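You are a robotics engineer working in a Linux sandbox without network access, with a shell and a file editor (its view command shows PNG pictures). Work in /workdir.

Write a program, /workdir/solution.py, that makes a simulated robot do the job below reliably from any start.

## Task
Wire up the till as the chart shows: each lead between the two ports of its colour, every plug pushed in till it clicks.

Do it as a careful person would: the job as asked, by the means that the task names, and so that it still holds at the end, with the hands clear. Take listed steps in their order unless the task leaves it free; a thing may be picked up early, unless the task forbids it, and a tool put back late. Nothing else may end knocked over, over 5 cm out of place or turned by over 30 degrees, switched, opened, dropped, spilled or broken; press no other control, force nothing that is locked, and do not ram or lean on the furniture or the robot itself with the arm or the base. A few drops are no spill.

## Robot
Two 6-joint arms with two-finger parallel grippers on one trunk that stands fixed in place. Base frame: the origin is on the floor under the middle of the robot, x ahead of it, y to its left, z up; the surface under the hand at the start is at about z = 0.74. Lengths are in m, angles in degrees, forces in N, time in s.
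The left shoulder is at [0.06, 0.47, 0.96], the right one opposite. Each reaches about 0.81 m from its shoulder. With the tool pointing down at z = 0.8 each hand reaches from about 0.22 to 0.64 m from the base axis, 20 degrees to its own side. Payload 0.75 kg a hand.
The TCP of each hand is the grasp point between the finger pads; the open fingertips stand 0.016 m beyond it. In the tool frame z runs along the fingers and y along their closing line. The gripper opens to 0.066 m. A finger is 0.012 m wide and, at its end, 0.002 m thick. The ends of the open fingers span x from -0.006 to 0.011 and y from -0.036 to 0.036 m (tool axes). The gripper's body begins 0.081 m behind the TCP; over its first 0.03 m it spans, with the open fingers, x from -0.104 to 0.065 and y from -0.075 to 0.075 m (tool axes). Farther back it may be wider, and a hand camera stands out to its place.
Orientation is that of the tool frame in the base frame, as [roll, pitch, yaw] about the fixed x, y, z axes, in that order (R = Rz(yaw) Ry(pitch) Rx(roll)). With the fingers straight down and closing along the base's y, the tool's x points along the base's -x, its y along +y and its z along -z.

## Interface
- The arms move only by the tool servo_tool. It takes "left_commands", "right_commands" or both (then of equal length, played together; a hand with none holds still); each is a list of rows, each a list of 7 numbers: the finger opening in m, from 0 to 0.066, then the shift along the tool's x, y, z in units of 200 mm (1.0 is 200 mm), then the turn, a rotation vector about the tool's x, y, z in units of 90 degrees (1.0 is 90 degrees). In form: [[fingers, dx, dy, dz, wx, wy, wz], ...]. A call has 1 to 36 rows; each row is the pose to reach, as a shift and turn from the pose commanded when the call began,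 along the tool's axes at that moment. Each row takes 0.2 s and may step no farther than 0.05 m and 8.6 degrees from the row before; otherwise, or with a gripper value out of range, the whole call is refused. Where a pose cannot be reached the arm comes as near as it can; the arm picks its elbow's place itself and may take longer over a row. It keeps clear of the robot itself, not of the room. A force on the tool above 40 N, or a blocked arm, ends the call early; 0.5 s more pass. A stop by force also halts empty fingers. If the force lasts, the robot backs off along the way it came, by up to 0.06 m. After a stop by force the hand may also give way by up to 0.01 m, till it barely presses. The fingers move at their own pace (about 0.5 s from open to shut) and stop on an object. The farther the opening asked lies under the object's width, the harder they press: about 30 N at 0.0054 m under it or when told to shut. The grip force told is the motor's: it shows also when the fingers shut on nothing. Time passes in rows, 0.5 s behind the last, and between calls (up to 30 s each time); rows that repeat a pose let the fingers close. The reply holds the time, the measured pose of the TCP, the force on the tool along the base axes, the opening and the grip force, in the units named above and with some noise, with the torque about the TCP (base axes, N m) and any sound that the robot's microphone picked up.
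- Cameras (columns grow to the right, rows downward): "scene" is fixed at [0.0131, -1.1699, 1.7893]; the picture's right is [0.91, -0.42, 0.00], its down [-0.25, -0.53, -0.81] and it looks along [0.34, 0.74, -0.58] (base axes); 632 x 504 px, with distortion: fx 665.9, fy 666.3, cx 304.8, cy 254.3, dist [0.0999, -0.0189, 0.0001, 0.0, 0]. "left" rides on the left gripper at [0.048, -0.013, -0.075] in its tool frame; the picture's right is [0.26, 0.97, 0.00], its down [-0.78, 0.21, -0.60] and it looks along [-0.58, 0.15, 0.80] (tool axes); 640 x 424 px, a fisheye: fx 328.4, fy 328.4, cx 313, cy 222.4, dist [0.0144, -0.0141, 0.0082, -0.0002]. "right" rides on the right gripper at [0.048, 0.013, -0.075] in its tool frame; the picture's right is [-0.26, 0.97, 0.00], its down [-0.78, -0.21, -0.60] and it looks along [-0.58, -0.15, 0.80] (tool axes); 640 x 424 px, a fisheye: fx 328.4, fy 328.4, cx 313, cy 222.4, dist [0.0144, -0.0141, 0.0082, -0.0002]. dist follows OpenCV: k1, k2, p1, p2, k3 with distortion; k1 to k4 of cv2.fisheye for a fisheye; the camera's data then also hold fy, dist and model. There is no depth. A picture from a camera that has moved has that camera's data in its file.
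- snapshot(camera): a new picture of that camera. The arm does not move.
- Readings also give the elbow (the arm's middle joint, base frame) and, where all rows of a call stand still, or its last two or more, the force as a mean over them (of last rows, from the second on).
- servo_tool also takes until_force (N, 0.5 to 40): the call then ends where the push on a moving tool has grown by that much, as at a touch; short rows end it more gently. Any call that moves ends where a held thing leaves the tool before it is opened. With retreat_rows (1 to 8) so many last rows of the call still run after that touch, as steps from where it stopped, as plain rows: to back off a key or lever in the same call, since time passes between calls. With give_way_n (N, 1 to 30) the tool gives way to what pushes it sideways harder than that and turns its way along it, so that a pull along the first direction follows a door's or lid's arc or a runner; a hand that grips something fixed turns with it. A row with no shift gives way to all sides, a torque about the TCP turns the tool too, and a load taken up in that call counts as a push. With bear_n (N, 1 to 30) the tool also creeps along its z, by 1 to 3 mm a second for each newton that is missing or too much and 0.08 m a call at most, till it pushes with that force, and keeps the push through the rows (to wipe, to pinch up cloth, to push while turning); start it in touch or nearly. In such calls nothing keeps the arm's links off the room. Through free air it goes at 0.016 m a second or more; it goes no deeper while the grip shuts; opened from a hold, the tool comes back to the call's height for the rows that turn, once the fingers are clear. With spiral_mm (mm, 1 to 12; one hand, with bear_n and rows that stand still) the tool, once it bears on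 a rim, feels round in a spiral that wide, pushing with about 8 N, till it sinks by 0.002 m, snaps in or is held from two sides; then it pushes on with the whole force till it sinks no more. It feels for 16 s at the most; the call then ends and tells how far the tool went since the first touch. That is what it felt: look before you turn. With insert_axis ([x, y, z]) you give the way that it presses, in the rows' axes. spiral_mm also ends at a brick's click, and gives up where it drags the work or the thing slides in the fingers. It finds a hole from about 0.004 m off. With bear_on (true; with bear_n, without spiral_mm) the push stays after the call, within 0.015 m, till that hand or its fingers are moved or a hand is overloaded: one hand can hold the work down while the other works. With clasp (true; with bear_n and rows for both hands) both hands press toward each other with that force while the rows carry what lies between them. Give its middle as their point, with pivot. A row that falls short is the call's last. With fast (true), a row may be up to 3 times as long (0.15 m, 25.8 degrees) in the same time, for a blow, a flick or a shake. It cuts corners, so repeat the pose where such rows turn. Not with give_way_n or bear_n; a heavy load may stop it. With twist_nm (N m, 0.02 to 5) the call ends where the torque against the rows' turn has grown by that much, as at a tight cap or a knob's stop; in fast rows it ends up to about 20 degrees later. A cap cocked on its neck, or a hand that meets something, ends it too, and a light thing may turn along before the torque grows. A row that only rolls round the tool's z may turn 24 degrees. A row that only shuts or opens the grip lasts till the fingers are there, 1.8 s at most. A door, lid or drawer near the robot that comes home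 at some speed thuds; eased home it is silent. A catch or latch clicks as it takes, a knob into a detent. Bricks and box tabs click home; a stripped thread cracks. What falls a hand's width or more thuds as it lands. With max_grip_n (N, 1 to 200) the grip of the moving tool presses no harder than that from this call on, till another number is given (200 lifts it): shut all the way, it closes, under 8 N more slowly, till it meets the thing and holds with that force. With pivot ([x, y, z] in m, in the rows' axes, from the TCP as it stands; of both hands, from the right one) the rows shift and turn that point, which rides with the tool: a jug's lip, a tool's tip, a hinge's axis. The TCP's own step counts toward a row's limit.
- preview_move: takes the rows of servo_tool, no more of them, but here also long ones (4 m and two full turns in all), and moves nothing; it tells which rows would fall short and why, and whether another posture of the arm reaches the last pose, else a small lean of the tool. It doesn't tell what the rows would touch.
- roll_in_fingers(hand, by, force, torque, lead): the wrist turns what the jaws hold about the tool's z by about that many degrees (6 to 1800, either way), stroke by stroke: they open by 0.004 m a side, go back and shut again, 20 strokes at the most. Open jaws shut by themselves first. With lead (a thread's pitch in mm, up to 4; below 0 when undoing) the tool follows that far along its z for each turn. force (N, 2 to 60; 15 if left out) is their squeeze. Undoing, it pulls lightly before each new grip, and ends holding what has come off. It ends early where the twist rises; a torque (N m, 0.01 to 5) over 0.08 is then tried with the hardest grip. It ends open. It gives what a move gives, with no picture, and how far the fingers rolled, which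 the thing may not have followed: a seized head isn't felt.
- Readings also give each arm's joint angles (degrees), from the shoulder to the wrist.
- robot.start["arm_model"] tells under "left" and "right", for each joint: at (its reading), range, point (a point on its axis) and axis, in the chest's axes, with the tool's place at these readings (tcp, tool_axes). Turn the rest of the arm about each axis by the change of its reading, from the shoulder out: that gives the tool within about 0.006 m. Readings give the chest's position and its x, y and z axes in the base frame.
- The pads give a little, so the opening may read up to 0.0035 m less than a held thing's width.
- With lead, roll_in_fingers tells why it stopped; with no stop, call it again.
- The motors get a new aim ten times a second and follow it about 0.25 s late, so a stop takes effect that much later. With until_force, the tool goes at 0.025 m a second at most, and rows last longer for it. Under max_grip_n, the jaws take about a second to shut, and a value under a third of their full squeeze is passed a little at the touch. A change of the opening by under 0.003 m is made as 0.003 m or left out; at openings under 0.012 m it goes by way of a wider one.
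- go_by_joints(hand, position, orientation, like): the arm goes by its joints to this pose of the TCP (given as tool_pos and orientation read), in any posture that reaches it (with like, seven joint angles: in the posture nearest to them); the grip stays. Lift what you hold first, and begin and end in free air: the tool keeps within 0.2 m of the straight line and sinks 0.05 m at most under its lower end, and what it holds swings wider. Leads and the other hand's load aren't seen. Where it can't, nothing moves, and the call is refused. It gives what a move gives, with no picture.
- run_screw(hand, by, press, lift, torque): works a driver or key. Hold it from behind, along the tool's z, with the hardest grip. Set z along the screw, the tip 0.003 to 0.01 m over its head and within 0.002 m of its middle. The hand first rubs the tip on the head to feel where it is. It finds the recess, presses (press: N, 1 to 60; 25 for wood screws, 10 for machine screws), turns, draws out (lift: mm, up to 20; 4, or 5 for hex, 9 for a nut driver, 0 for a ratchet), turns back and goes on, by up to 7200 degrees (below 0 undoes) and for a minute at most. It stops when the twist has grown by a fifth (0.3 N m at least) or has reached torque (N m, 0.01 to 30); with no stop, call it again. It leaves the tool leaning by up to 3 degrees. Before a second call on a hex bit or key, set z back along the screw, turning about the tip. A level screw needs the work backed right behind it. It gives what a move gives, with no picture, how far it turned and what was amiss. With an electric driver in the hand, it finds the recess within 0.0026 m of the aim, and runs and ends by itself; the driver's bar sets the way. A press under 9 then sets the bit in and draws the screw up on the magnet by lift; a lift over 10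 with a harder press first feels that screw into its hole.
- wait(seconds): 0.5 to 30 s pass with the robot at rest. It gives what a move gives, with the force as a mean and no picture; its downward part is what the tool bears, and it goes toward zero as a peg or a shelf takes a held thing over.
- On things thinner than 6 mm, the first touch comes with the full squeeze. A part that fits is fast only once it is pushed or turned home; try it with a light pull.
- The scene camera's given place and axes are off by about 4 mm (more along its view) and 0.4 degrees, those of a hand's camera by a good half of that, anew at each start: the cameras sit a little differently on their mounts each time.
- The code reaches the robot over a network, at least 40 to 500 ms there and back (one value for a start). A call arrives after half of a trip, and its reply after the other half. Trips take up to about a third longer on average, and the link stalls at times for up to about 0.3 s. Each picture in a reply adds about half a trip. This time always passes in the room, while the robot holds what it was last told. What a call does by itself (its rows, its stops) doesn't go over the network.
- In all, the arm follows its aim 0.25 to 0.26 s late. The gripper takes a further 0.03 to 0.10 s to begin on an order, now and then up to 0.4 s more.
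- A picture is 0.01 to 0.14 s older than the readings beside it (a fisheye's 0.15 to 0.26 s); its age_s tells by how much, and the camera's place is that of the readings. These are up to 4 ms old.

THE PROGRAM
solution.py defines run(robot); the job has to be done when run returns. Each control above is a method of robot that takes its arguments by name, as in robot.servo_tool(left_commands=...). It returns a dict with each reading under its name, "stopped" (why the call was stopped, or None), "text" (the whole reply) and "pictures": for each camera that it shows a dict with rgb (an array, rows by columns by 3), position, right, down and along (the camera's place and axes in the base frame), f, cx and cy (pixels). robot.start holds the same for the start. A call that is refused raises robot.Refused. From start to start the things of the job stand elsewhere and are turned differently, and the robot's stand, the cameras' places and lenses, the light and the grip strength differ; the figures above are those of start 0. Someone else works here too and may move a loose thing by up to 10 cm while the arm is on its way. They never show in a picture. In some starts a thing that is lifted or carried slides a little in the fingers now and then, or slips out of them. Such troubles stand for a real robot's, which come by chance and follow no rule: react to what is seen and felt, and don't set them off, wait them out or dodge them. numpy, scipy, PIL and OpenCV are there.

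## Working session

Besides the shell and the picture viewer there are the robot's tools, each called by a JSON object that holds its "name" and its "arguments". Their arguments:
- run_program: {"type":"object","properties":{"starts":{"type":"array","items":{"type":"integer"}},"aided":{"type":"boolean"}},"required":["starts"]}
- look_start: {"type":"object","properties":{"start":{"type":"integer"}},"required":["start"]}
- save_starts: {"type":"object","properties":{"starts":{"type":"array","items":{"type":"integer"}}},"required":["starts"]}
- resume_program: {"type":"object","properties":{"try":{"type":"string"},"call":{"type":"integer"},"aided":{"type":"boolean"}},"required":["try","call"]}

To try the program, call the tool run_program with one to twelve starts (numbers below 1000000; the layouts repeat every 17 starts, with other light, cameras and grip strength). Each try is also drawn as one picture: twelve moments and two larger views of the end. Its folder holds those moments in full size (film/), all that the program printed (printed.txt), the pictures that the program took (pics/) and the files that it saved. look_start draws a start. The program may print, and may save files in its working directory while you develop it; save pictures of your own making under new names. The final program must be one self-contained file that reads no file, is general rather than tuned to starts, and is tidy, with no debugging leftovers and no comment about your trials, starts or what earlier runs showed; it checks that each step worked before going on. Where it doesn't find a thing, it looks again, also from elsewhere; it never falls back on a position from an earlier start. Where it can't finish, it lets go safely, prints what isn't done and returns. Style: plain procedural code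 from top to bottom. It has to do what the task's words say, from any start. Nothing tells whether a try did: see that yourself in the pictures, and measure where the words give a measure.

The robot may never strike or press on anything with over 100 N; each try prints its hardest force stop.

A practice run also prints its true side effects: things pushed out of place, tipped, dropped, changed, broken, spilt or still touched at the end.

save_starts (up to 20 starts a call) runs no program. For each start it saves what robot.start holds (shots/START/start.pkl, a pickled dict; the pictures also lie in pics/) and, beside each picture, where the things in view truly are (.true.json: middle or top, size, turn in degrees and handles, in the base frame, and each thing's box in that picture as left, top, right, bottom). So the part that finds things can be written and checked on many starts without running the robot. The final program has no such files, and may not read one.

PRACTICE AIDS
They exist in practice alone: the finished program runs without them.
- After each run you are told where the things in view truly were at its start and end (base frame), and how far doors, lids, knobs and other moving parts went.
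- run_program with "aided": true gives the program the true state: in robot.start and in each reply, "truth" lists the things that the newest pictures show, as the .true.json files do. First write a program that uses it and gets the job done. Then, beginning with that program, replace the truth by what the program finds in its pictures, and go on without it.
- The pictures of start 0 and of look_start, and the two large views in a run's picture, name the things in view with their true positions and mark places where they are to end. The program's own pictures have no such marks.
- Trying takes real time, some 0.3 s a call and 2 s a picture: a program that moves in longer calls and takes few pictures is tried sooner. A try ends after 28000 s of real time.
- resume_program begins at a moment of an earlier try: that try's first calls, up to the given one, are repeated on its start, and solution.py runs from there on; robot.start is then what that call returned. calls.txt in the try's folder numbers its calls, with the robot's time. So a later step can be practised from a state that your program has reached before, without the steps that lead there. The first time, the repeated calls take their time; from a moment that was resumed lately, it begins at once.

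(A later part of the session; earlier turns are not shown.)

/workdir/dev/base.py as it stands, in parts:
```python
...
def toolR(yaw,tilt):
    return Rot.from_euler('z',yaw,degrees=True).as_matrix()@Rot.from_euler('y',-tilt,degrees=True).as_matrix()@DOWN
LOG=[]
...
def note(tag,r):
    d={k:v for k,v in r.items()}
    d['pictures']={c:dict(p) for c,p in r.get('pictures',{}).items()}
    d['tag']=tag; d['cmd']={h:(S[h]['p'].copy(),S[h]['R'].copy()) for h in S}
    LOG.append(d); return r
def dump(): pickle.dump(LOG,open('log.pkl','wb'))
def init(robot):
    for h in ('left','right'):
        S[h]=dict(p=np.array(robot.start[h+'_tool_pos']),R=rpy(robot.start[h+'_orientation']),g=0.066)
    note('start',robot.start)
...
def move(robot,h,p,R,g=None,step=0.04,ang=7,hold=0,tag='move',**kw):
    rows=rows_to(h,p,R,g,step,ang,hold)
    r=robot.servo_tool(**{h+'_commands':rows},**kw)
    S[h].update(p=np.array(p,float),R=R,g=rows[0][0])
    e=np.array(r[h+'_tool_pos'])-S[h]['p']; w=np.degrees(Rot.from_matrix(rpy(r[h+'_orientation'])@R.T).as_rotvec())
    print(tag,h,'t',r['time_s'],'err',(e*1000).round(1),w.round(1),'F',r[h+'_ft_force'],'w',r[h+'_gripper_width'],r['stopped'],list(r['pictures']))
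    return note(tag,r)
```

{"name": "run_program", "arguments": {"starts": [0], "aided": true}}

```text
start 0: the program ran to its end; ended at 77 s after 30 calls; force stops 0; side effects: none; picture: runs/002_start0/film.png
truly, at the start (base frame, m): yellow lead middle [0.45, 0.235, 0.743]; yellow plug middle [0.405, 0.101, 0.746], turned 164.0 degrees; yellow plug middle [0.451, 0.087, 0.746], turned 164.0 degrees; red lead middle [0.376, 0.342, 0.743]; red plug middle [0.338, 0.202, 0.746], turned 174.0 degrees; red plug middle [0.386, 0.197, 0.746], turned 175.0 degrees; blue lead middle [0.28, -0.233, 0.743]; blue plug middle [0.259, -0.089, 0.746], turned -1.0 degrees; blue plug middle [0.307, -0.09, 0.746], turned -1.0 degrees; green lead middle [0.364, -0.125, 0.743]; green plug middle [0.276, -0.01, 0.746], turned 26.0 degrees; green plug middle [0.319, 0.011, 0.746], turned 26.0 degrees; receipt printer middle [0.582, 0.152, 0.807], turned -90.0 degrees; till computer middle [0.619, -0.083, 0.868], turned -90.0 degrees
truly, at the end (base frame, m): yellow lead middle [0.45, 0.235, 0.743]; yellow plug middle [0.405, 0.101, 0.746], turned 164.0 degrees; yellow plug middle [0.451, 0.087, 0.746], turned 164.0 degrees; red lead middle [0.376, 0.342, 0.743]; red plug middle [0.338, 0.202, 0.746], turned 174.0 degrees; red plug middle [0.386, 0.197, 0.746], turned 175.0 degrees; blue lead middle [0.28, -0.233, 0.743]; blue plug middle [0.259, -0.089, 0.746], turned -1.0 degrees; blue plug middle [0.307, -0.09, 0.746], turned -1.0 degrees; green lead middle [0.364, -0.125, 0.743]; green plug middle [0.276, -0.01, 0.746], turned 26.0 degrees; green plug middle [0.319, 0.011, 0.746], turned 26.0 degrees; receipt printer middle [0.582, 0.152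, 0.807], turned -90.0 degrees; till computer middle [0.619, -0.083, 0.868], turned -90.0 degrees; cash drawer middle [0.638, 0.382, 0.785], turned -91.0 degrees
', 'truth', 'pictures'])
move right t 6.4 err [-2.5  0.1  5.2] [ 0.4  0.2 -0.3] F [-7.2, -9.4, 4.5] w 0.0661 None []
move right t 8.2 err [-2.3  0.9  4.6] [0.6 0.1 0. ] F [-8.9, -10.6, 2.7] w 0.0661 None []
move right t 9.9 err [-0.8 -1.6  4.7] [ 0.6  0.1 -0.3] F [-9.2, -14.9, 2.6] w 0.0661 None []
move right t 12.1 err [ -4.1  -0.9 -12.9] [-0.7  1.5  0. ] F [9.3, 10.1, -5.6] w 0.0661 None []
move right t 14.0 err [ 1.1 -0.4 -6.9] [-0.4  0.7  0.2] F [6.4, 9.0, -5.3] w 0.0661 None []
move right t 16.4 err [-2.4  2.  -5.6] [ 0.   1.1 -0.1] F [7.7, 8.2, -5.7] w 0.0661 None []
move right t 18.8 err [-3.3 -1.  -6.5] [-0.1  1.   0.2] F [0.8, 0.1, -7.3] w 0.0661 None []
move left t 21.5 err [-0.9  1.6  3.3] [-0.3 -0.1  0.1] F [-4.4, 9.9, 0.8] w 0.0661 None []
move left t 23.4 err [-1.8  0.7  2.5] [-0.1 -0.  -0. ] F [-6.9, 8.1, 3.7] w 0.0661 None []
move left t 25.3 err [-2.6 -1.   2.4] [-0.3 -0.  -0. ] F [-7.8, 8.5, 2.7] w 0.0661 None []
move left t 27.1 err [ -3.   -0.9 -10.5] [0.6 1.  0. ] F [7.6, -9.4, -7.1] w 0.0661 None []
move left t 29.1 err [-1.1 -0.1  3. ] [-0.3 -0.1  0.2] F [-7.9, 11.8, 2.5] w 0.0661 None []
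move left t 31.5 err [-2.3 -2.8 -7.3] [ 0.1  1.  -0.1] F [9.1, -6.0, -6.6] w 0.0661 None []
move left t 33.8 err [-2.8  4.3 -8.6] [ 1.   0.6 -0. ] F [-1.0, 3.3, -4.5] w 0.0661 None []
move left t 38.5 err [-3.6 -1.1  2. ] [-0.3  0.3 -0. ] F [-11.4, 7.5, 2.1] w 0.0661 None []
move left t 40.3 err [ 0.9 -3.6  6. ] [-0.6 -0.4 -0.2] F [2.3, -2.5, 4.4] w 0.0661 None []
move left t 44.3 err [-0.3  1.   3.2] [-0.3 -0.   0.1] F [-7.9, 9.8, 3.0] w 0.0661 None []
move left t 48.1 err [-0.3 -2.3 -5.8] [-0.   0.6 -0.1] F [8.6, -6.5, -5.4] w 0.0661 None []
move left t 49.8 err [ 1.3 -3.4  6. ] [-0.7 -0.4 -0.2] F [0.6, 0.0, 4.4] w 0.0661 None []
move left t 53.9 err [-0.4  0.5  4.2] [-0.5 -0.  -0.3] F [-5.1, 8.6, 2.2] w 0.0661 None []
move left t 56.0 err [-0.6 -0.6 -7.5] [ 0.4  0.7 -0.3] F [-0.3, -0.6, -6.8] w 0.0661 None []
move right t 60.2 err [-0.5 -1.4  5.2] [ 0.5 -0.1 -0.3] F [-4.2, -8.0, 5.6] w 0.0661 None []
move right t 62.1 err [2.5 4.3 9. ] [ 1.3 -0.5 -0.1] F [2.2, 0.6, 4.4] w 0.0661 None []
move right t 66.1 err [1.5 0.3 5.5] [ 0.5 -0.4  0.3] F [-2.9, -10.3, 2.5] w 0.0661 None []
move right t 70.8 err [-0.9  0.3  5.8] [ 0.3 -0.5 -0.2] F [-7.8, -9.1, 1.9] w 0.0661 None []
move right t 72.7 err [0.9 4.  9.4] [ 0.7 -0.6  0.2] F [1.6, 1.9, 4.9] w 0.0661 None []
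move right t 76.7 err [ 1.6 -0.3  5.4] [ 0.6 -0.4  0.1] F [-3.0, -10.8, 2.3] w 0.0661 None []
```

```bash
cd /workdir; ls -R runs/002_start0; head -60 runs/002_start0/printed.txt; head -5 runs/002_start0/calls.txt | cut -c1-300
```

```text
runs/002_start0:
calls.txt
film
film.png
log.pkl
pics
printed.txt
solution.py

runs/002_start0/film:
00_0s.png
01_6s.png
02_12s.png
03_25s.png
04_31s.png
05_38s.png
06_44s.png
07_50s.png
08_56s.png
09_71s.png
10_77s.png
11_77s.png

runs/002_start0/pics:
000_left.json
000_left.png
000_right.json
000_right.png
000_scene.json
000_scene.png
003_right.json
003_right.png
dict_keys(['yellow lead', 'yellow plug', 'red lead', 'red plug', 'blue lead', 'blue plug', 'green lead', 'green plug', 'receipt printer', 'till computer'])
move left t 1.6 err [ 0.6 -2.6 -0.6] [0.4 0.7 0.1] F [8.7, -5.6, 3.2] w 0.0661 None []
time_s: 1.6
left_tool_pos: [0.3006, 0.2974, 0.9994]
left_orientation: [179.6, -0.7, -179.9]
left_ft_force: [8.7, -5.6, 3.2]
left_ft_torque: [0.16, 0.15, -0.03]
left_gripper_width: 0.0661
left_gripper_force: 0.0
left_joint angles: [35.5, -10.0, 0.0, 112.8, 0.2, 78.0, 35.6]
left_elbow: [0.0651, 0.4661, 1.266]
right_tool_pos: [0.2864, -0.0417, 1.0335]
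right_orientation: [-179.5, -0.2, 180.0]
right_ft_force: [0.6, -0.1, -0.8]
right_ft_torque: [-0.12, 0.0, 0.02]
right_gripper_width: 0.0661
right_gripper_force: 0.0
right_joint angles: [62.1, 26.8, 0.0, 57.0, 0.0, 96.8, 62.0]
right_elbow: [0.148, -0.303, 1.201]
left joints allow a turn about the tool's z of: [210.0, -140.0]
chest position: [0.0, 0.0001, 0.96]
chest axes: [[1.0, 0.0, 0.0], [0.0, 1.0, 0.0], [0.0, 0.0, 1.0]]
dict_keys(['stopped', 'text', 'time_s', 'left_tool_pos', 'left_orientation', 'left_ft_force', 'left_ft_torque', 'left_gripper_width', 'left_gripper_force', 'left_joint angles', 'left_elbow', 'right_tool_pos', 'right_orientation', 'right_ft_force', 'right_ft_torque', 'right_gripper_width', 'right_gripper_force', 'right_joint angles', 'right_elbow', "left joints allow a turn about the tool's z of", 'chest position', 'chest axes', 'truth', 'pictures'])
move right t 3.7 err [1.  2.3 9.6] [ 0.9 -0.  -0.7] F [2.3, 1.7, 4.1] w 0.0661 None []
taken
dict_keys(['stopped', 'text', 'taken', 'truth', 'pictures'])
move right t 6.4 err [-2.5  0.1  5.2] [ 0.4  0.2 -0.3] F [-7.2, -9.4, 4.5] w 0.0661 None []
move right t 8.2 err [-2.3  0.9  4.6] [0.6 0.1 0. ] F [-8.9, -10.6, 2.7] w 0.0661 None []
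move right t 9.9 err [-0.8 -1.6  4.7] [ 0.6  0.1 -0.3] F [-9.2, -14.9, 2.6] w 0.0661 None []
move right t 12.1 err [ -4.1  -0.9 -12.9] [-0.7  1.5  0. ] F [9.3, 10.1, -5.6] w 0.0661 None []
move right t 14.0 err [ 1.1 -0.4 -6.9] [-0.4  0.7  0.2] F [6.4, 9.0, -5.3] w 0.0661 None []
move right t 16.4 err [-2.4  2.  -5.6] [ 0.   1.1 -0.1] F [7.7, 8.2, -5.7] w 0.0661 None []
move right t 18.8 err [-3.3 -1.  -6.5] [-0.1  1.   0.2] F [0.8, 0.1, -7.3] w 0.0661 None []
move left t 21.5 err [-0.9  1.6  3.3] [-0.3 -0.1  0.1] F [-4.4, 9.9, 0.8] w 0.0661 None []
move left t 23.4 err [-1.8  0.7  2.5] [-0.1 -0.  -0. ] F [-6.9, 8.1, 3.7] w 0.0661 None []
move left t 25.3 err [-2.6 -1.   2.4] [-0.3 -0.  -0. ] F [-7.8, 8.5, 2.7] w 0.0661 None []
move left t 27.1 err [ -3.   -0.9 -10.5] [0.6 1.  0. ] F [7.6, -9.4, -7.1] w 0.0661 None []
move left t 29.1 err [-1.1 -0.1  3. ] [-0.3 -0.1  0.2] F [-7.9, 11.8, 2.5] w 0.0661 None []
move left t 31.5 err [-2.3 -2.8 -7.3] [ 0.1  1.  -0.1] F [9.1, -6.0, -6.6] w 0.0661 None []
move left t 33.8 err [-2.8  4.3 -8.6] [ 1.   0.6 -0. ] F [-1.0, 3.3, -4.5] w 0.0661 None []
move left t 38.5 err [-3.6 -1.1  2. ] [-0.3  0.3 -0. ] F [-11.4, 7.5, 2.1] w 0.0661 None []
move left t 40.3 err [ 0.9 -3.6  6. ] [-0.6 -0.4 -0.2] F [2.3, -2.5, 4.4] w 0.0661 None []
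move left t 44.3 err [-0.3  1.   3.2] [-0.3 -0.   0.1] F [-7.9, 9.8, 3.0] w 0.0661 None []
move left t 48.1 err [-0.3 -2.3 -5.8] [-0.   0.6 -0.1] F [8.6, -6.5, -5.4] w 0.0661 None []
move left t 49.8 err [ 1.3 -3.4  6. ] [-0.7 -0.4 -0.2] F [0.6, 0.0, 4.4] w 0.0661 None []
move left t 53.9 err [-0.4  0.5  4.2] [-0.5 -0.  -0.3] F [-5.1, 8.6, 2.2] w 0.0661 None []
move left t 56.0 err [-0.6 -0.6 -7.5] [ 0.4  0.7 -0.3] F [-0.3, -0.6, -6.8] w 0.0661 None []
move right t 60.2 err [-0.5 -1.4  5.2] [ 0.5 -0.1 -0.3] F [-4.2, -8.0, 5.6] w 0.0661 None []
move right t 62.1 err [2.5 4.3 9. ] [ 1.3 -0.5 -0.1] F [2.2, 0.6, 4.4] w 0.0661 None []
move right t 66.1 err [1.5 0.3 5.5] [ 0.5 -0.4  0.3] F [-2.9, -10.3, 2.5] w 0.0661 None []
move right t 70.8 err [-0.9  0.3  5.8] [ 0.3 -0.5 -0.2] F [-7.8, -9.1, 1.9] w 0.0661 None []
move right t 72.7 err [0.9 4.  9.4] [ 0.7 -0.6  0.2] F [1.6, 1.9, 4.9] w 0.0661 None []
move right t 76.7 err [ 1.6 -0.3  5.4] [ 0.6 -0.4  0.1] F [-3.0, -10.8, 2.3] w 0.0661 None []
1 1.6 s servo_tool
2 3.7 s servo_tool
3 4.2 s snapshot
4 6.4 s servo_tool
5 8.2 s servo_tool
```

```bash
cd /workdir; cat >> dev/base.py <<'E'
def snap(robot,h,tag='snap'):
    r=robot.snapshot(camera=h)
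    last=[d for d in LOG if 'time_s' in d][-1]
    note(tag,r); LOG[-1]['read']={k:v for k,v in last.items() if k not in('pictures','truth','cmd','text')}
    return r['pictures'][h]
E
cat > dev/e1.py <<'E'
def ms(robot,h,*a,**k):
    move(robot,h,*a,**k); snap(robot,h)
def run(robot):
    init(robot)
    T={}
    for t in robot.start['truth']: T.setdefault(t['name'],[]).append(t)
    r=move(robot,'left',[0.3,0.3,1.0],toolR(0,0))
    ms(robot,'right',[0.36,-0.083,0.86],toolR(0,30))
    for y,x in [(-0.083,0.42),(-0.083,0.48),(-0.02,0.48),(-0.15,0.48)]:
        ms(robot,'right',[x,y,0.79],toolR(0,30),hold=2)
    move(robot,'right',[0.36,-0.15,0.86],toolR(0,30))
    ms(robot,'right',[0.42,-0.28,0.80],toolR(-10,30),hold=2)
    move(robot,'right',[0.30,-0.30,0.95],toolR(0,0),hold=2)
    ms(robot,'left',[0.36,0.152,0.86],toolR(0,30),hold=2)
    for y,x in [(0.152,0.40),(0.152,0.455),(0.2,0.455),(0.1,0.455),(0.3,0.455)]:
        ms(robot,'left',[x,y,0.79],toolR(0,30),hold=2)
    move(robot,'left',[0.36,0.152,0.86],toolR(0,30),hold=2)
    for n in ('yellow plug','red plug'):
        t=T[n][0]; c=np.array(t['centre'])
        ms(robot,'left',c+[0,0,0.1],toolR(t['yaw']-270,30),hold=2)
        ms(robot,'left',c+[0,0,0.03],toolR(t['yaw']-270,30),hold=2)
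        ms(robot,'left',c+[0,0,0.035],toolR(t['yaw']-270+130,20),hold=2)
    move(robot,'left',[0.3,0.3,1.0],toolR(0,0))
    for n in ('blue plug','green plug'):
        t=T[n][0]; c=np.array(t['centre'])
        ms(robot,'right',c+[0,0,0.1],toolR(t['yaw']+90,30),hold=2)
        ms(robot,'right',c+[0,0,0.03],toolR(t['yaw']+90,30),hold=2)
        ms(robot,'right',c+[0,0,0.035],toolR(t['yaw']-40,20),hold=2)
    dump()
E
cat dev/base.py dev/e1.py > solution.py
cat > dev/sheet.py <<'E'
import sys,glob,cv2,numpy as np,os
run=sys.argv[1]; sel=sys.argv[2:]
fs=sorted(glob.glob(f'{run}/pics/*.png'))
if len(sel)==2 and sel[0]=='-r':
    a,b=map(int,sel[1].split(':')); fs=[f for f in fs if a<=int(os.path.basename(f).split('_')[0])<=b]
elif sel: fs=[f for f in fs if str(int(os.path.basename(f).split('_')[0])) in sel]
ims=[]
for f in fs[:12]:
    im=cv2.resize(cv2.imread(f),(640,424)); cv2.putText(im,os.path.basename(f)[:-4],(5,20),0,0.7,(255,255,255),2); ims.append(im)
c=3 if len(ims)>4 else 2
while len(ims)%c: ims.append(ims[0]*0)
cv2.imwrite('out/sheet.png',np.vstack([np.hstack(ims[i:i+c]) for i in range(0,len(ims),c)]))
print([os.path.basename(f) for f in fs])
E
```

```text
(no output)
```

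{"name": "run_program", "arguments": {"starts": [0], "aided": true}}

```text
start 0: the program ran to its end; ended at 92 s after 53 calls; force stops 0; side effects: none; picture: runs/003_start0/film.png
truly, at the start (base frame, m): yellow lead middle [0.45, 0.235, 0.743]; yellow plug middle [0.405, 0.101, 0.746], turned 164.0 degrees; yellow plug middle [0.451, 0.087, 0.746], turned 164.0 degrees; red lead middle [0.376, 0.342, 0.743]; red plug middle [0.338, 0.202, 0.746], turned 174.0 degrees; red plug middle [0.386, 0.197, 0.746], turned 175.0 degrees; blue lead middle [0.28, -0.233, 0.743]; blue plug middle [0.259, -0.089, 0.746], turned -1.0 degrees; blue plug middle [0.307, -0.09, 0.746], turned -1.0 degrees; green lead middle [0.364, -0.125, 0.743]; green plug middle [0.276, -0.01, 0.746], turned 26.0 degrees; green plug middle [0.319, 0.011, 0.746], turned 26.0 degrees; receipt printer middle [0.582, 0.152, 0.807], turned -90.0 degrees; till computer middle [0.619, -0.083, 0.868], turned -90.0 degrees
truly, at the end (base frame, m): yellow lead middle [0.449, 0.236, 0.743]; yellow plug middle [0.405, 0.101, 0.746], turned 170.0 degrees; yellow plug middle [0.451, 0.087, 0.746], turned 164.0 degrees; red lead middle [0.376, 0.342, 0.743]; red plug middle [0.338, 0.202, 0.746], turned 174.0 degrees; red plug middle [0.386, 0.197, 0.746], turned 175.0 degrees; blue lead middle [0.28, -0.233, 0.743]; blue plug middle [0.259, -0.089, 0.746], turned -1.0 degrees; blue plug middle [0.307, -0.09, 0.746], turned -1.0 degrees; green lead middle [0.364, -0.125, 0.743]; green plug middle [0.276, -0.01, 0.746], turned 26.0 degrees; green plug middle [0.319, 0.011, 0.746], turned 26.0 degrees; receipt printer middle [0.582, 0.152, 0.807], turned -90.0 degrees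; cash drawer middle [0.638, 0.382, 0.785], turned -91.0 degrees; till computer middle [0.619, -0.083, 0.868], turned -90.0 degrees
None []
move right t 6.4 err [-2.4  0.3  5.6] [ 0.4  0.3 -0.3] F [-7.1, -9.3, 4.7] w 0.0661 None []
move right t 8.8 err [-2.   1.   4.8] [0.8 0.1 0.1] F [-9.1, -10.8, 3.1] w 0.0661 None []
move right t 11.3 err [-0.3 -1.3  4.8] [ 0.6  0.1 -0.2] F [-10.3, -15.5, 2.7] w 0.0661 None []
move right t 14.2 err [ -3.9  -0.8 -14.1] [-0.8  1.6 -0. ] F [9.0, 9.8, -7.6] w 0.0661 None []
move right t 16.7 err [ 2.2 -0.6 -7.1] [-0.3  0.6  0.1] F [6.5, 8.9, -5.4] w 0.0661 None []
move right t 19.1 err [1.6 5.  6.9] [ 1.1 -0.4 -0.1] F [0.6, 1.7, 6.0] w 0.0661 None []
move right t 22.2 err [-3.1 -1.3 -7.2] [-0.1  1.   0.1] F [0.5, 2.2, -6.8] w 0.0661 None []
move left t 24.7 err [-0.5  2.2  3. ] [-0.1 -0.   0.2] F [-5.2, 9.7, 1.7] w 0.0661 None []
move left t 27.6 err [-1.6  0.8  2.8] [ 0.  -0.1  0. ] F [-7.6, 7.8, 4.9] w 0.0661 None []
move left t 30.2 err [-2.7 -1.5  2.8] [-0.3 -0.1 -0. ] F [-9.1, 8.8, 3.0] w 0.0661 None []
move left t 32.8 err [ -3.5  -1.4 -11.1] [0.7 1.  0.1] F [7.4, -9.2, -5.7] w 0.0661 None []
move left t 35.5 err [-1.  -0.1  4.1] [-0.3 -0.1  0.2] F [-6.9, 11.7, 3.1] w 0.0661 None []
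move left t 38.7 err [-3.  -2.9 -7.6] [0.3 1.  0. ] F [9.4, -6.8, -6.3] w 0.0661 None []
move left t 41.8 err [ -2.    4.5 -10.9] [1.4 0.8 0.1] F [-1.4, 3.2, -5.2] w 0.0661 None []
move left t 46.4 err [-3.4 -1.3  2.7] [-0.2  0.2 -0.1] F [-11.7, 7.6, 2.0] w 0.0661 None []
move left t 48.9 err [ 1.2 -3.9  6.5] [-0.6 -0.4 -0.3] F [2.9, -2.0, 3.8] w 0.0661 None []
move left t 54.9 err [0.1 0.9 3. ] [ 0.1 -0.1  0. ] F [-7.6, 12.6, 2.0] w 0.0661 None []
move left t 60.5 err [-5.7  0.7 -8.7] [0.5 1.5 0.2] F [-2.1, -1.2, -7.2] w 0.0661 None []
move left t 63.1 err [ 2.4 -3.9  7.1] [-0.8 -0.5  0.1] F [2.9, -1.0, 4.0] w 0.0661 None []
move left t 66.9 err [-1.2  0.9 -9.4] [ -4.3  -5.3 -73.1] F [5.1, -4.5, -6.0] w 0.0661 None []
move left t 70.1 err [109.4 -11.4 -15.7] [ -4.7  -5.4 -73.7] F [-3.1, -0.1, -5.5] w 0.0661 None []
move right t 74.3 err [ 0.1 -1.6  5.9] [ 0.4 -0.  -0.3] F [-6.0, -8.2, 3.4] w 0.0661 None []
move right t 76.9 err [3.6 4.6 9.1] [ 1.2 -0.5 -0. ] F [2.2, 0.1, 4.3] w 0.0661 None []
move right t 79.7 err [ 1.3 -1.5 -7.4] [ 4.6 -8.5 99.9] F [2.0, 4.2, -4.1] w 0.0661 None []
move right t 85.6 err [-83.2 -84.9 -13.1] [ 3.4 -8.  72. ] F [-6.1, -9.1, 1.5] w 0.0661 None []
move right t 88.1 err [-79.4 -77.4 -12.3] [ 3.1 -7.5 72.4] F [-4.1, -8.9, 4.9] w 0.0661 None []
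move right t 91.0 err [-73.2 -75.6 -20.3] [  7.2 -11.4 177.9] F [11.6, 6.7, 2.9] w 0.0657 None []
```

```bash
cd /workdir; python3 -c "
import pickle
L=pickle.load(open('runs/003_start0/log.pkl','rb'))
for i,d in enumerate(L):
    if d.get('time_s') in (63.1,66.9,76.9,79.7,85.6,91.0): print(i,d['text'],'\n')
"; python3 dev/sheet.py runs/003_start0 -r 1:27
```

```text
37 time_s: 63.1
left_tool_pos: [0.3404, 0.1981, 0.7831]
left_orientation: [179.3, 30.7, 83.7]
left_ft_force: [2.9, -1.0, 4.0]
left_mean force: [3.73, -1.31, 4.1]
left_ft_torque: [-0.06, 0.17, -0.13]
left_gripper_width: 0.0661
left_gripper_force: 0.0
left_joint angles: [30.5, 24.2, 0.0, 124.0, 60.0, 32.1, -117.8]
left_elbow: [0.213, 0.38, 1.2089]
right_tool_pos: [0.2983, -0.3003, 0.9487]
right_orientation: [179.5, -0.3, -180.0]
right_ft_force: [3.3, 1.0, -1.2]
right_mean force: [2.4, 1.58, -1.82]
right_ft_torque: [0.02, -0.09, 0.01]
right_gripper_width: 0.0661
right_gripper_force: 0.1
right_joint angles: [35.1, -8.2, 0.0, 121.2, 0.7, 67.0, 34.7]
right_elbow: [0.073, -0.461, 1.2652]
left joints allow a turn about the tool's z of: [50.0, -290.0]
chest position: [0.0, 0.0001, 0.96]
chest axes: [[1.0, 0.0, 0.0], [0.0, 1.0, 0.0], [0.0, 0.0, 1.0]] 

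39 time_s: 66.9
left_tool_pos: [0.3368, 0.2029, 0.7716]
left_orientation: [-175.8, 25.1, 142.4]
left_ft_force: [5.1, -4.5, -6.0]
left_ft_torque: [-0.01, 0.12, 0.03]
left_gripper_width: 0.0661
left_gripper_force: 0.1
left_joint angles: [43.0, 20.9, 0.0, 132.0, 47.6, 2.6, -42.8]
left_elbow: [0.1789, 0.3589, 1.219]
left hand out of reach, approached as far as the arm can: row 9 (row 9: the arm can't take that pose from this posture; short by 0.0 m and 6.0 degrees)
right_tool_pos: [0.2982, -0.3003, 0.9489]
right_orientation: [179.4, -0.3, -180.0]
right_ft_force: [2.2, 1.5, -1.5]
right_ft_torque: [0.03, -0.06, -0.01]
right_gripper_width: 0.0661
right_gripper_force: 0.1
right_joint angles: [35.1, -8.2, 0.0, 121.2, 0.7, 67.0, 34.7]
right_elbow: [0.073, -0.461, 1.2652]
left joints allow a turn about the tool's z of: [160.0, -230.0]
chest position: [0.0, 0.0001, 0.96]
chest axes: [[1.0, 0.0, 0.0], [0.0, 1.0, 0.0], [0.0, 0.0, 1.0]] 

44 time_s: 76.9
left_tool_pos: [0.4112, 0.2889, 0.9877]
left_orientation: [-179.7, 6.9, 106.2]
left_ft_force: [0.7, -0.6, -3.0]
left_mean force: [0.1, -0.48, -2.92]
left_ft_torque: [-0.07, -0.06, 0.05]
left_gripper_width: 0.0661
left_gripper_force: 0.0
left_joint angles: [24.6, 5.3, 0.0, 97.6, 5.6, 72.9, -50.8]
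left_elbow: [0.1389, 0.434, 1.253]
right_tool_pos: [0.2626, -0.0844, 0.7851]
right_orientation: [-179.4, 31.2, -90.7]
right_ft_force: [2.2, 0.1, 4.3]
right_mean force: [2.27, 0.56, 3.73]
right_ft_torque: [0.01, 0.24, 0.2]
right_gripper_width: 0.0661
right_gripper_force: 0.0
right_joint angles: [54.8, 25.0, 0.0, 121.7, 68.9, 17.7, -98.4]
right_elbow: [0.1642, -0.322, 1.207]
right joints allow a turn about the tool's z of: [210.0, -80.0]
chest position: [0.0, 0.0001, 0.96]
chest axes: [[1.0, 0.0, 0.0], [0.0, 1.0, 0.0], [0.0, 0.0, 1.0]] 

46 time_s: 79.7
left_tool_pos: [0.4114, 0.2889, 0.9882]
left_orientation: [-179.8, 6.9, 106.2]
left_ft_force: [0.5, -0.2, -2.3]
left_ft_torque: [-0.14, -0.05, 0.04]
left_gripper_width: 0.0661
left_gripper_force: 0.1
left_joint angles: [24.6, 5.3, 0.0, 97.5, 5.6, 72.9, -50.8]
left_elbow: [0.1389, 0.434, 1.253]
right_tool_pos: [0.2603, -0.0905, 0.7736]
right_orientation: [176.8, 28.0, -122.2]
right_ft_force: [2.0, 4.2, -4.1]
right_ft_torque: [-0.01, 0.05, 0.0]
right_gripper_width: 0.0661
right_gripper_force: 0.2
right_joint angles: [61.5, 25.0, 0.0, 124.0, 27.3, 3.3, -24.1]
right_elbow: [0.146, -0.311, 1.2072]
right hand out of reach, approached as far as the arm can: row 5 (row 5: the arm can't take that pose from this posture; short by 0.0 m and 5.0 degrees)
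right joints allow a turn about the tool's z of: [110.0, -10.0]
chest position: [0.0, 0.0001, 0.96]
chest axes: [[1.0, 0.0, 0.0], [0.0, 1.0, 0.0], [0.0, 0.0, 1.0]] 

48 time_s: 85.6
left_tool_pos: [0.4116, 0.2891, 0.989]
left_orientation: [-179.9, 7.0, 106.2]
left_ft_force: [1.5, -0.6, -2.2]
left_ft_torque: [-0.06, -0.05, 0.03]
left_gripper_width: 0.0661
left_gripper_force: 0.1
left_joint angles: [24.5, 5.2, 0.0, 97.4, 5.6, 72.9, -50.8]
left_elbow: [0.1389, 0.434, 1.253]
right_tool_pos: [0.1928, -0.0949, 0.8329]
right_orientation: [-173.1, 24.7, 11.3]
right_ft_force: [-6.1, -9.1, 1.5]
right_ft_torque: [0.21, -0.16, -0.15]
right_gripper_width: 0.0661
right_gripper_force: 0.1
right_joint angles: [59.3, 27.6, 0.0, 100.4, 25.1, 65.9, -143.8]
right_elbow: [0.1578, -0.3051, 1.1981]
right hand out of reach, approached as far as the arm can: row 20 (row 20: the arm would meet the robot's body; short by 0.005 m and 8.0 degrees)
right joints allow a turn about the tool's z of: [20.0, 0.0]
chest position: [0.0, 0.0001, 0.96]
chest axes: [[1.0, 0.0, 0.0], [0.0, 1.0, 0.0], [0.0, 0.0, 1.0]] 

52 time_s: 91.0
left_tool_pos: [0.4117, 0.2891, 0.9898]
left_orientation: [-180.0, 7.0, 106.2]
left_ft_force: [1.5, -0.8, -0.9]
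left_ft_torque: [-0.06, -0.03, 0.05]
left_gripper_width: 0.0661
left_gripper_force: 0.0
left_joint angles: [24.5, 5.2, 0.0, 97.4, 5.5, 72.9, -50.8]
left_elbow: [0.1389, 0.434, 1.253]
right_tool_pos: [0.2028, -0.0856, 0.7607]
right_orientation: [-173.4, 26.2, -13.0]
right_ft_force: [11.6, 6.7, 2.9]
right_ft_torque: [-0.46, 0.16, 0.4]
right_gripper_width: 0.0657
right_gripper_force: 0.0
right_joint angles: [56.9, 34.8, 0.0, 106.3, 37.3, 48.1, -136.2]
right_elbow: [0.18, -0.2861, 1.172]
right hand out of reach, approached as far as the arm can: row 5 (row 5: the arm would meet the robot's body; short by 0.0 m and 9.0 degrees)
right joints allow a turn about the tool's z of: [0.0, -30.0]
chest position: [0.0001, 0.0001, 0.96]
chest axes: [[1.0, 0.0, -0.0001], [0.0, 1.0, 0.0], [0.0001, 0.0, 1.0]] 

['003_right.png', '006_right.png', '008_right.png', '010_right.png', '013_right.png', '017_right.png', '021_left.png', '023_left.png', '026_left.png']
```

View /workdir/out/sheet.png

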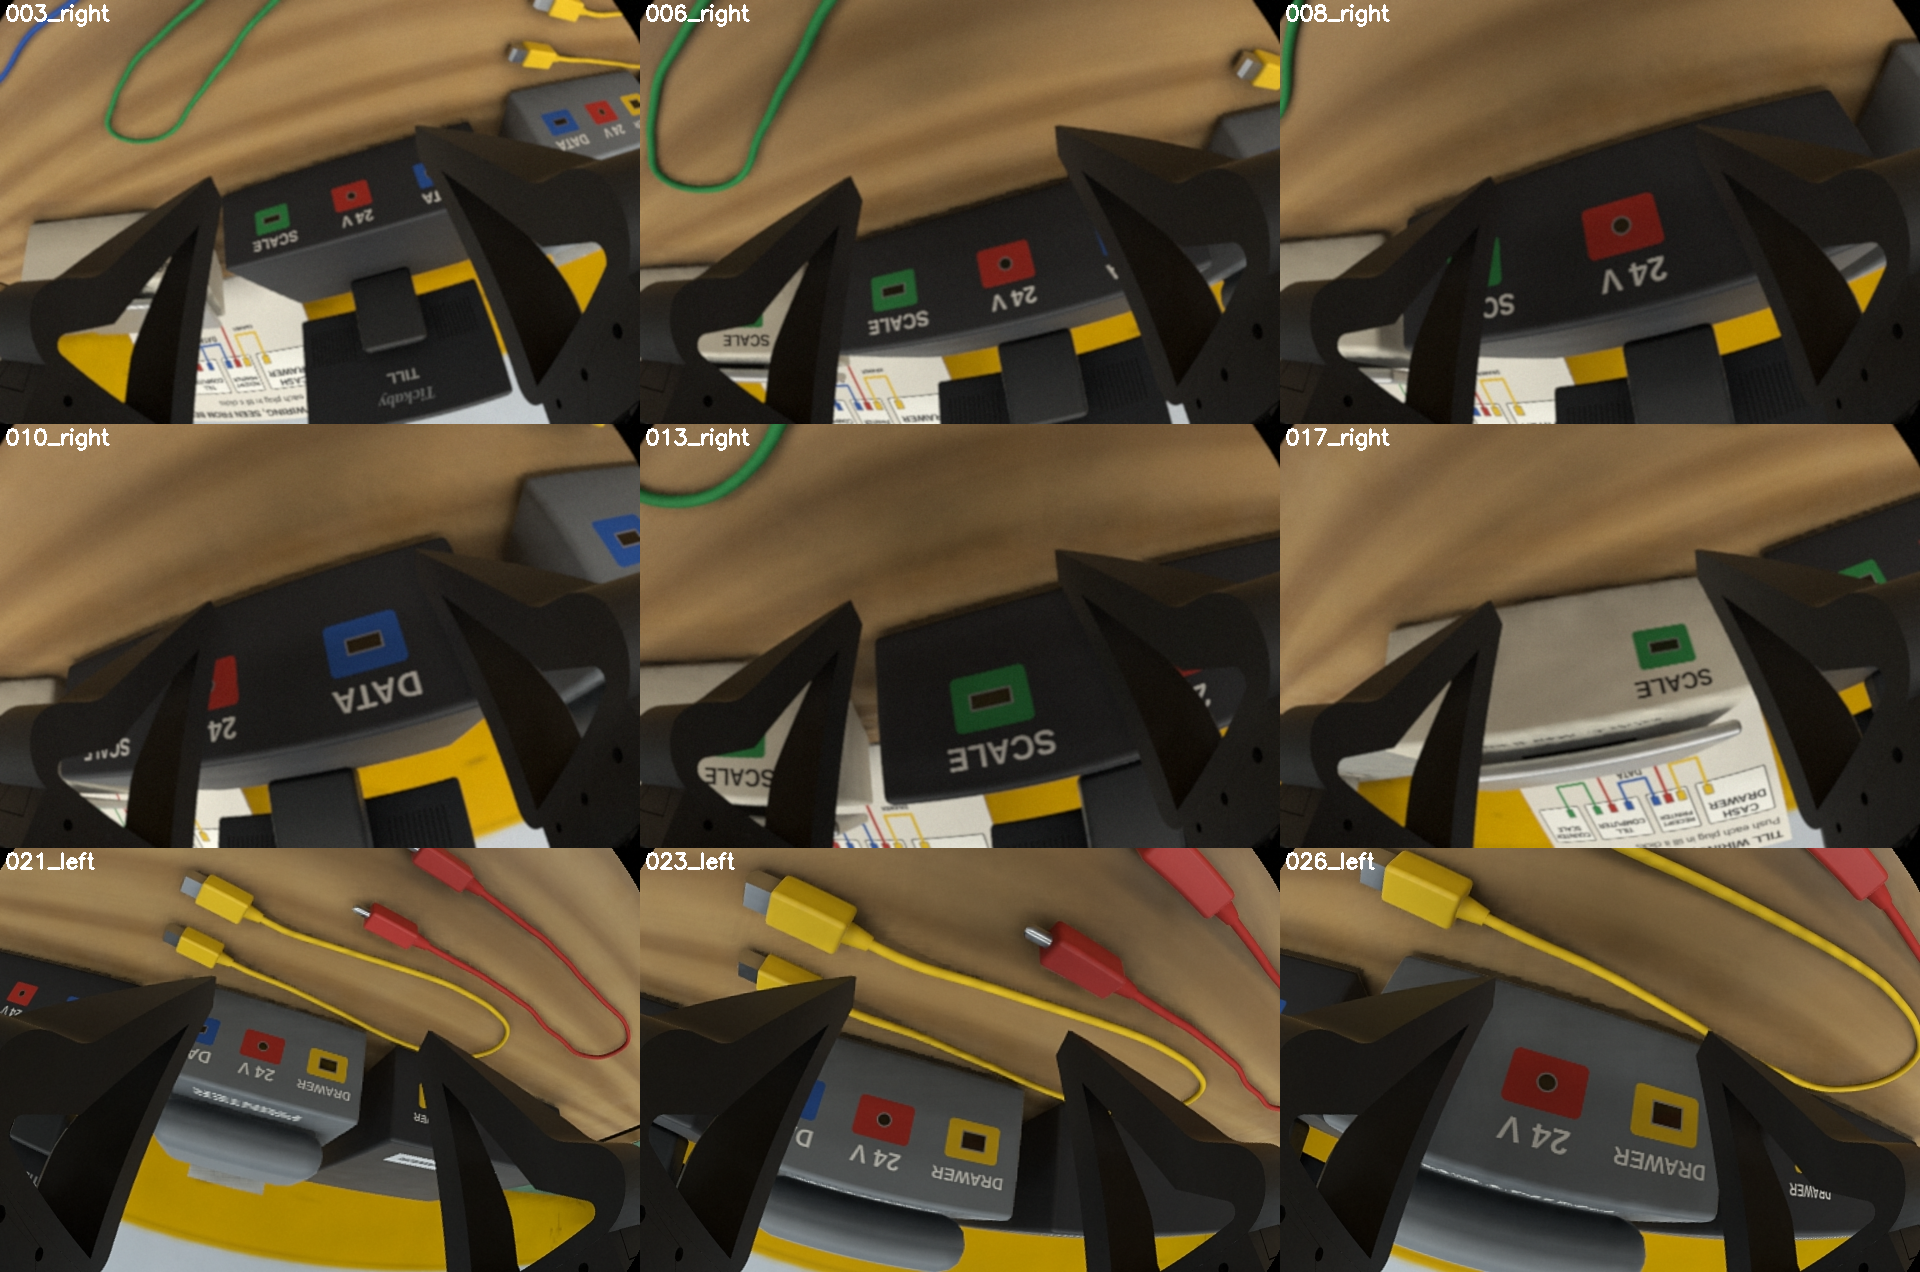

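```bash
cd /workdir; python3 dev/sheet.py runs/003_start0 -r 28:99
```

```text
['028_left.png', '031_left.png', '033_left.png', '037_left.png', '040_left.png', '043_left.png', '046_left.png', '048_left.png', '051_left.png', '055_right.png', '057_right.png', '060_right.png', '063_right.png', '065_right.png', '068_right.png']
```

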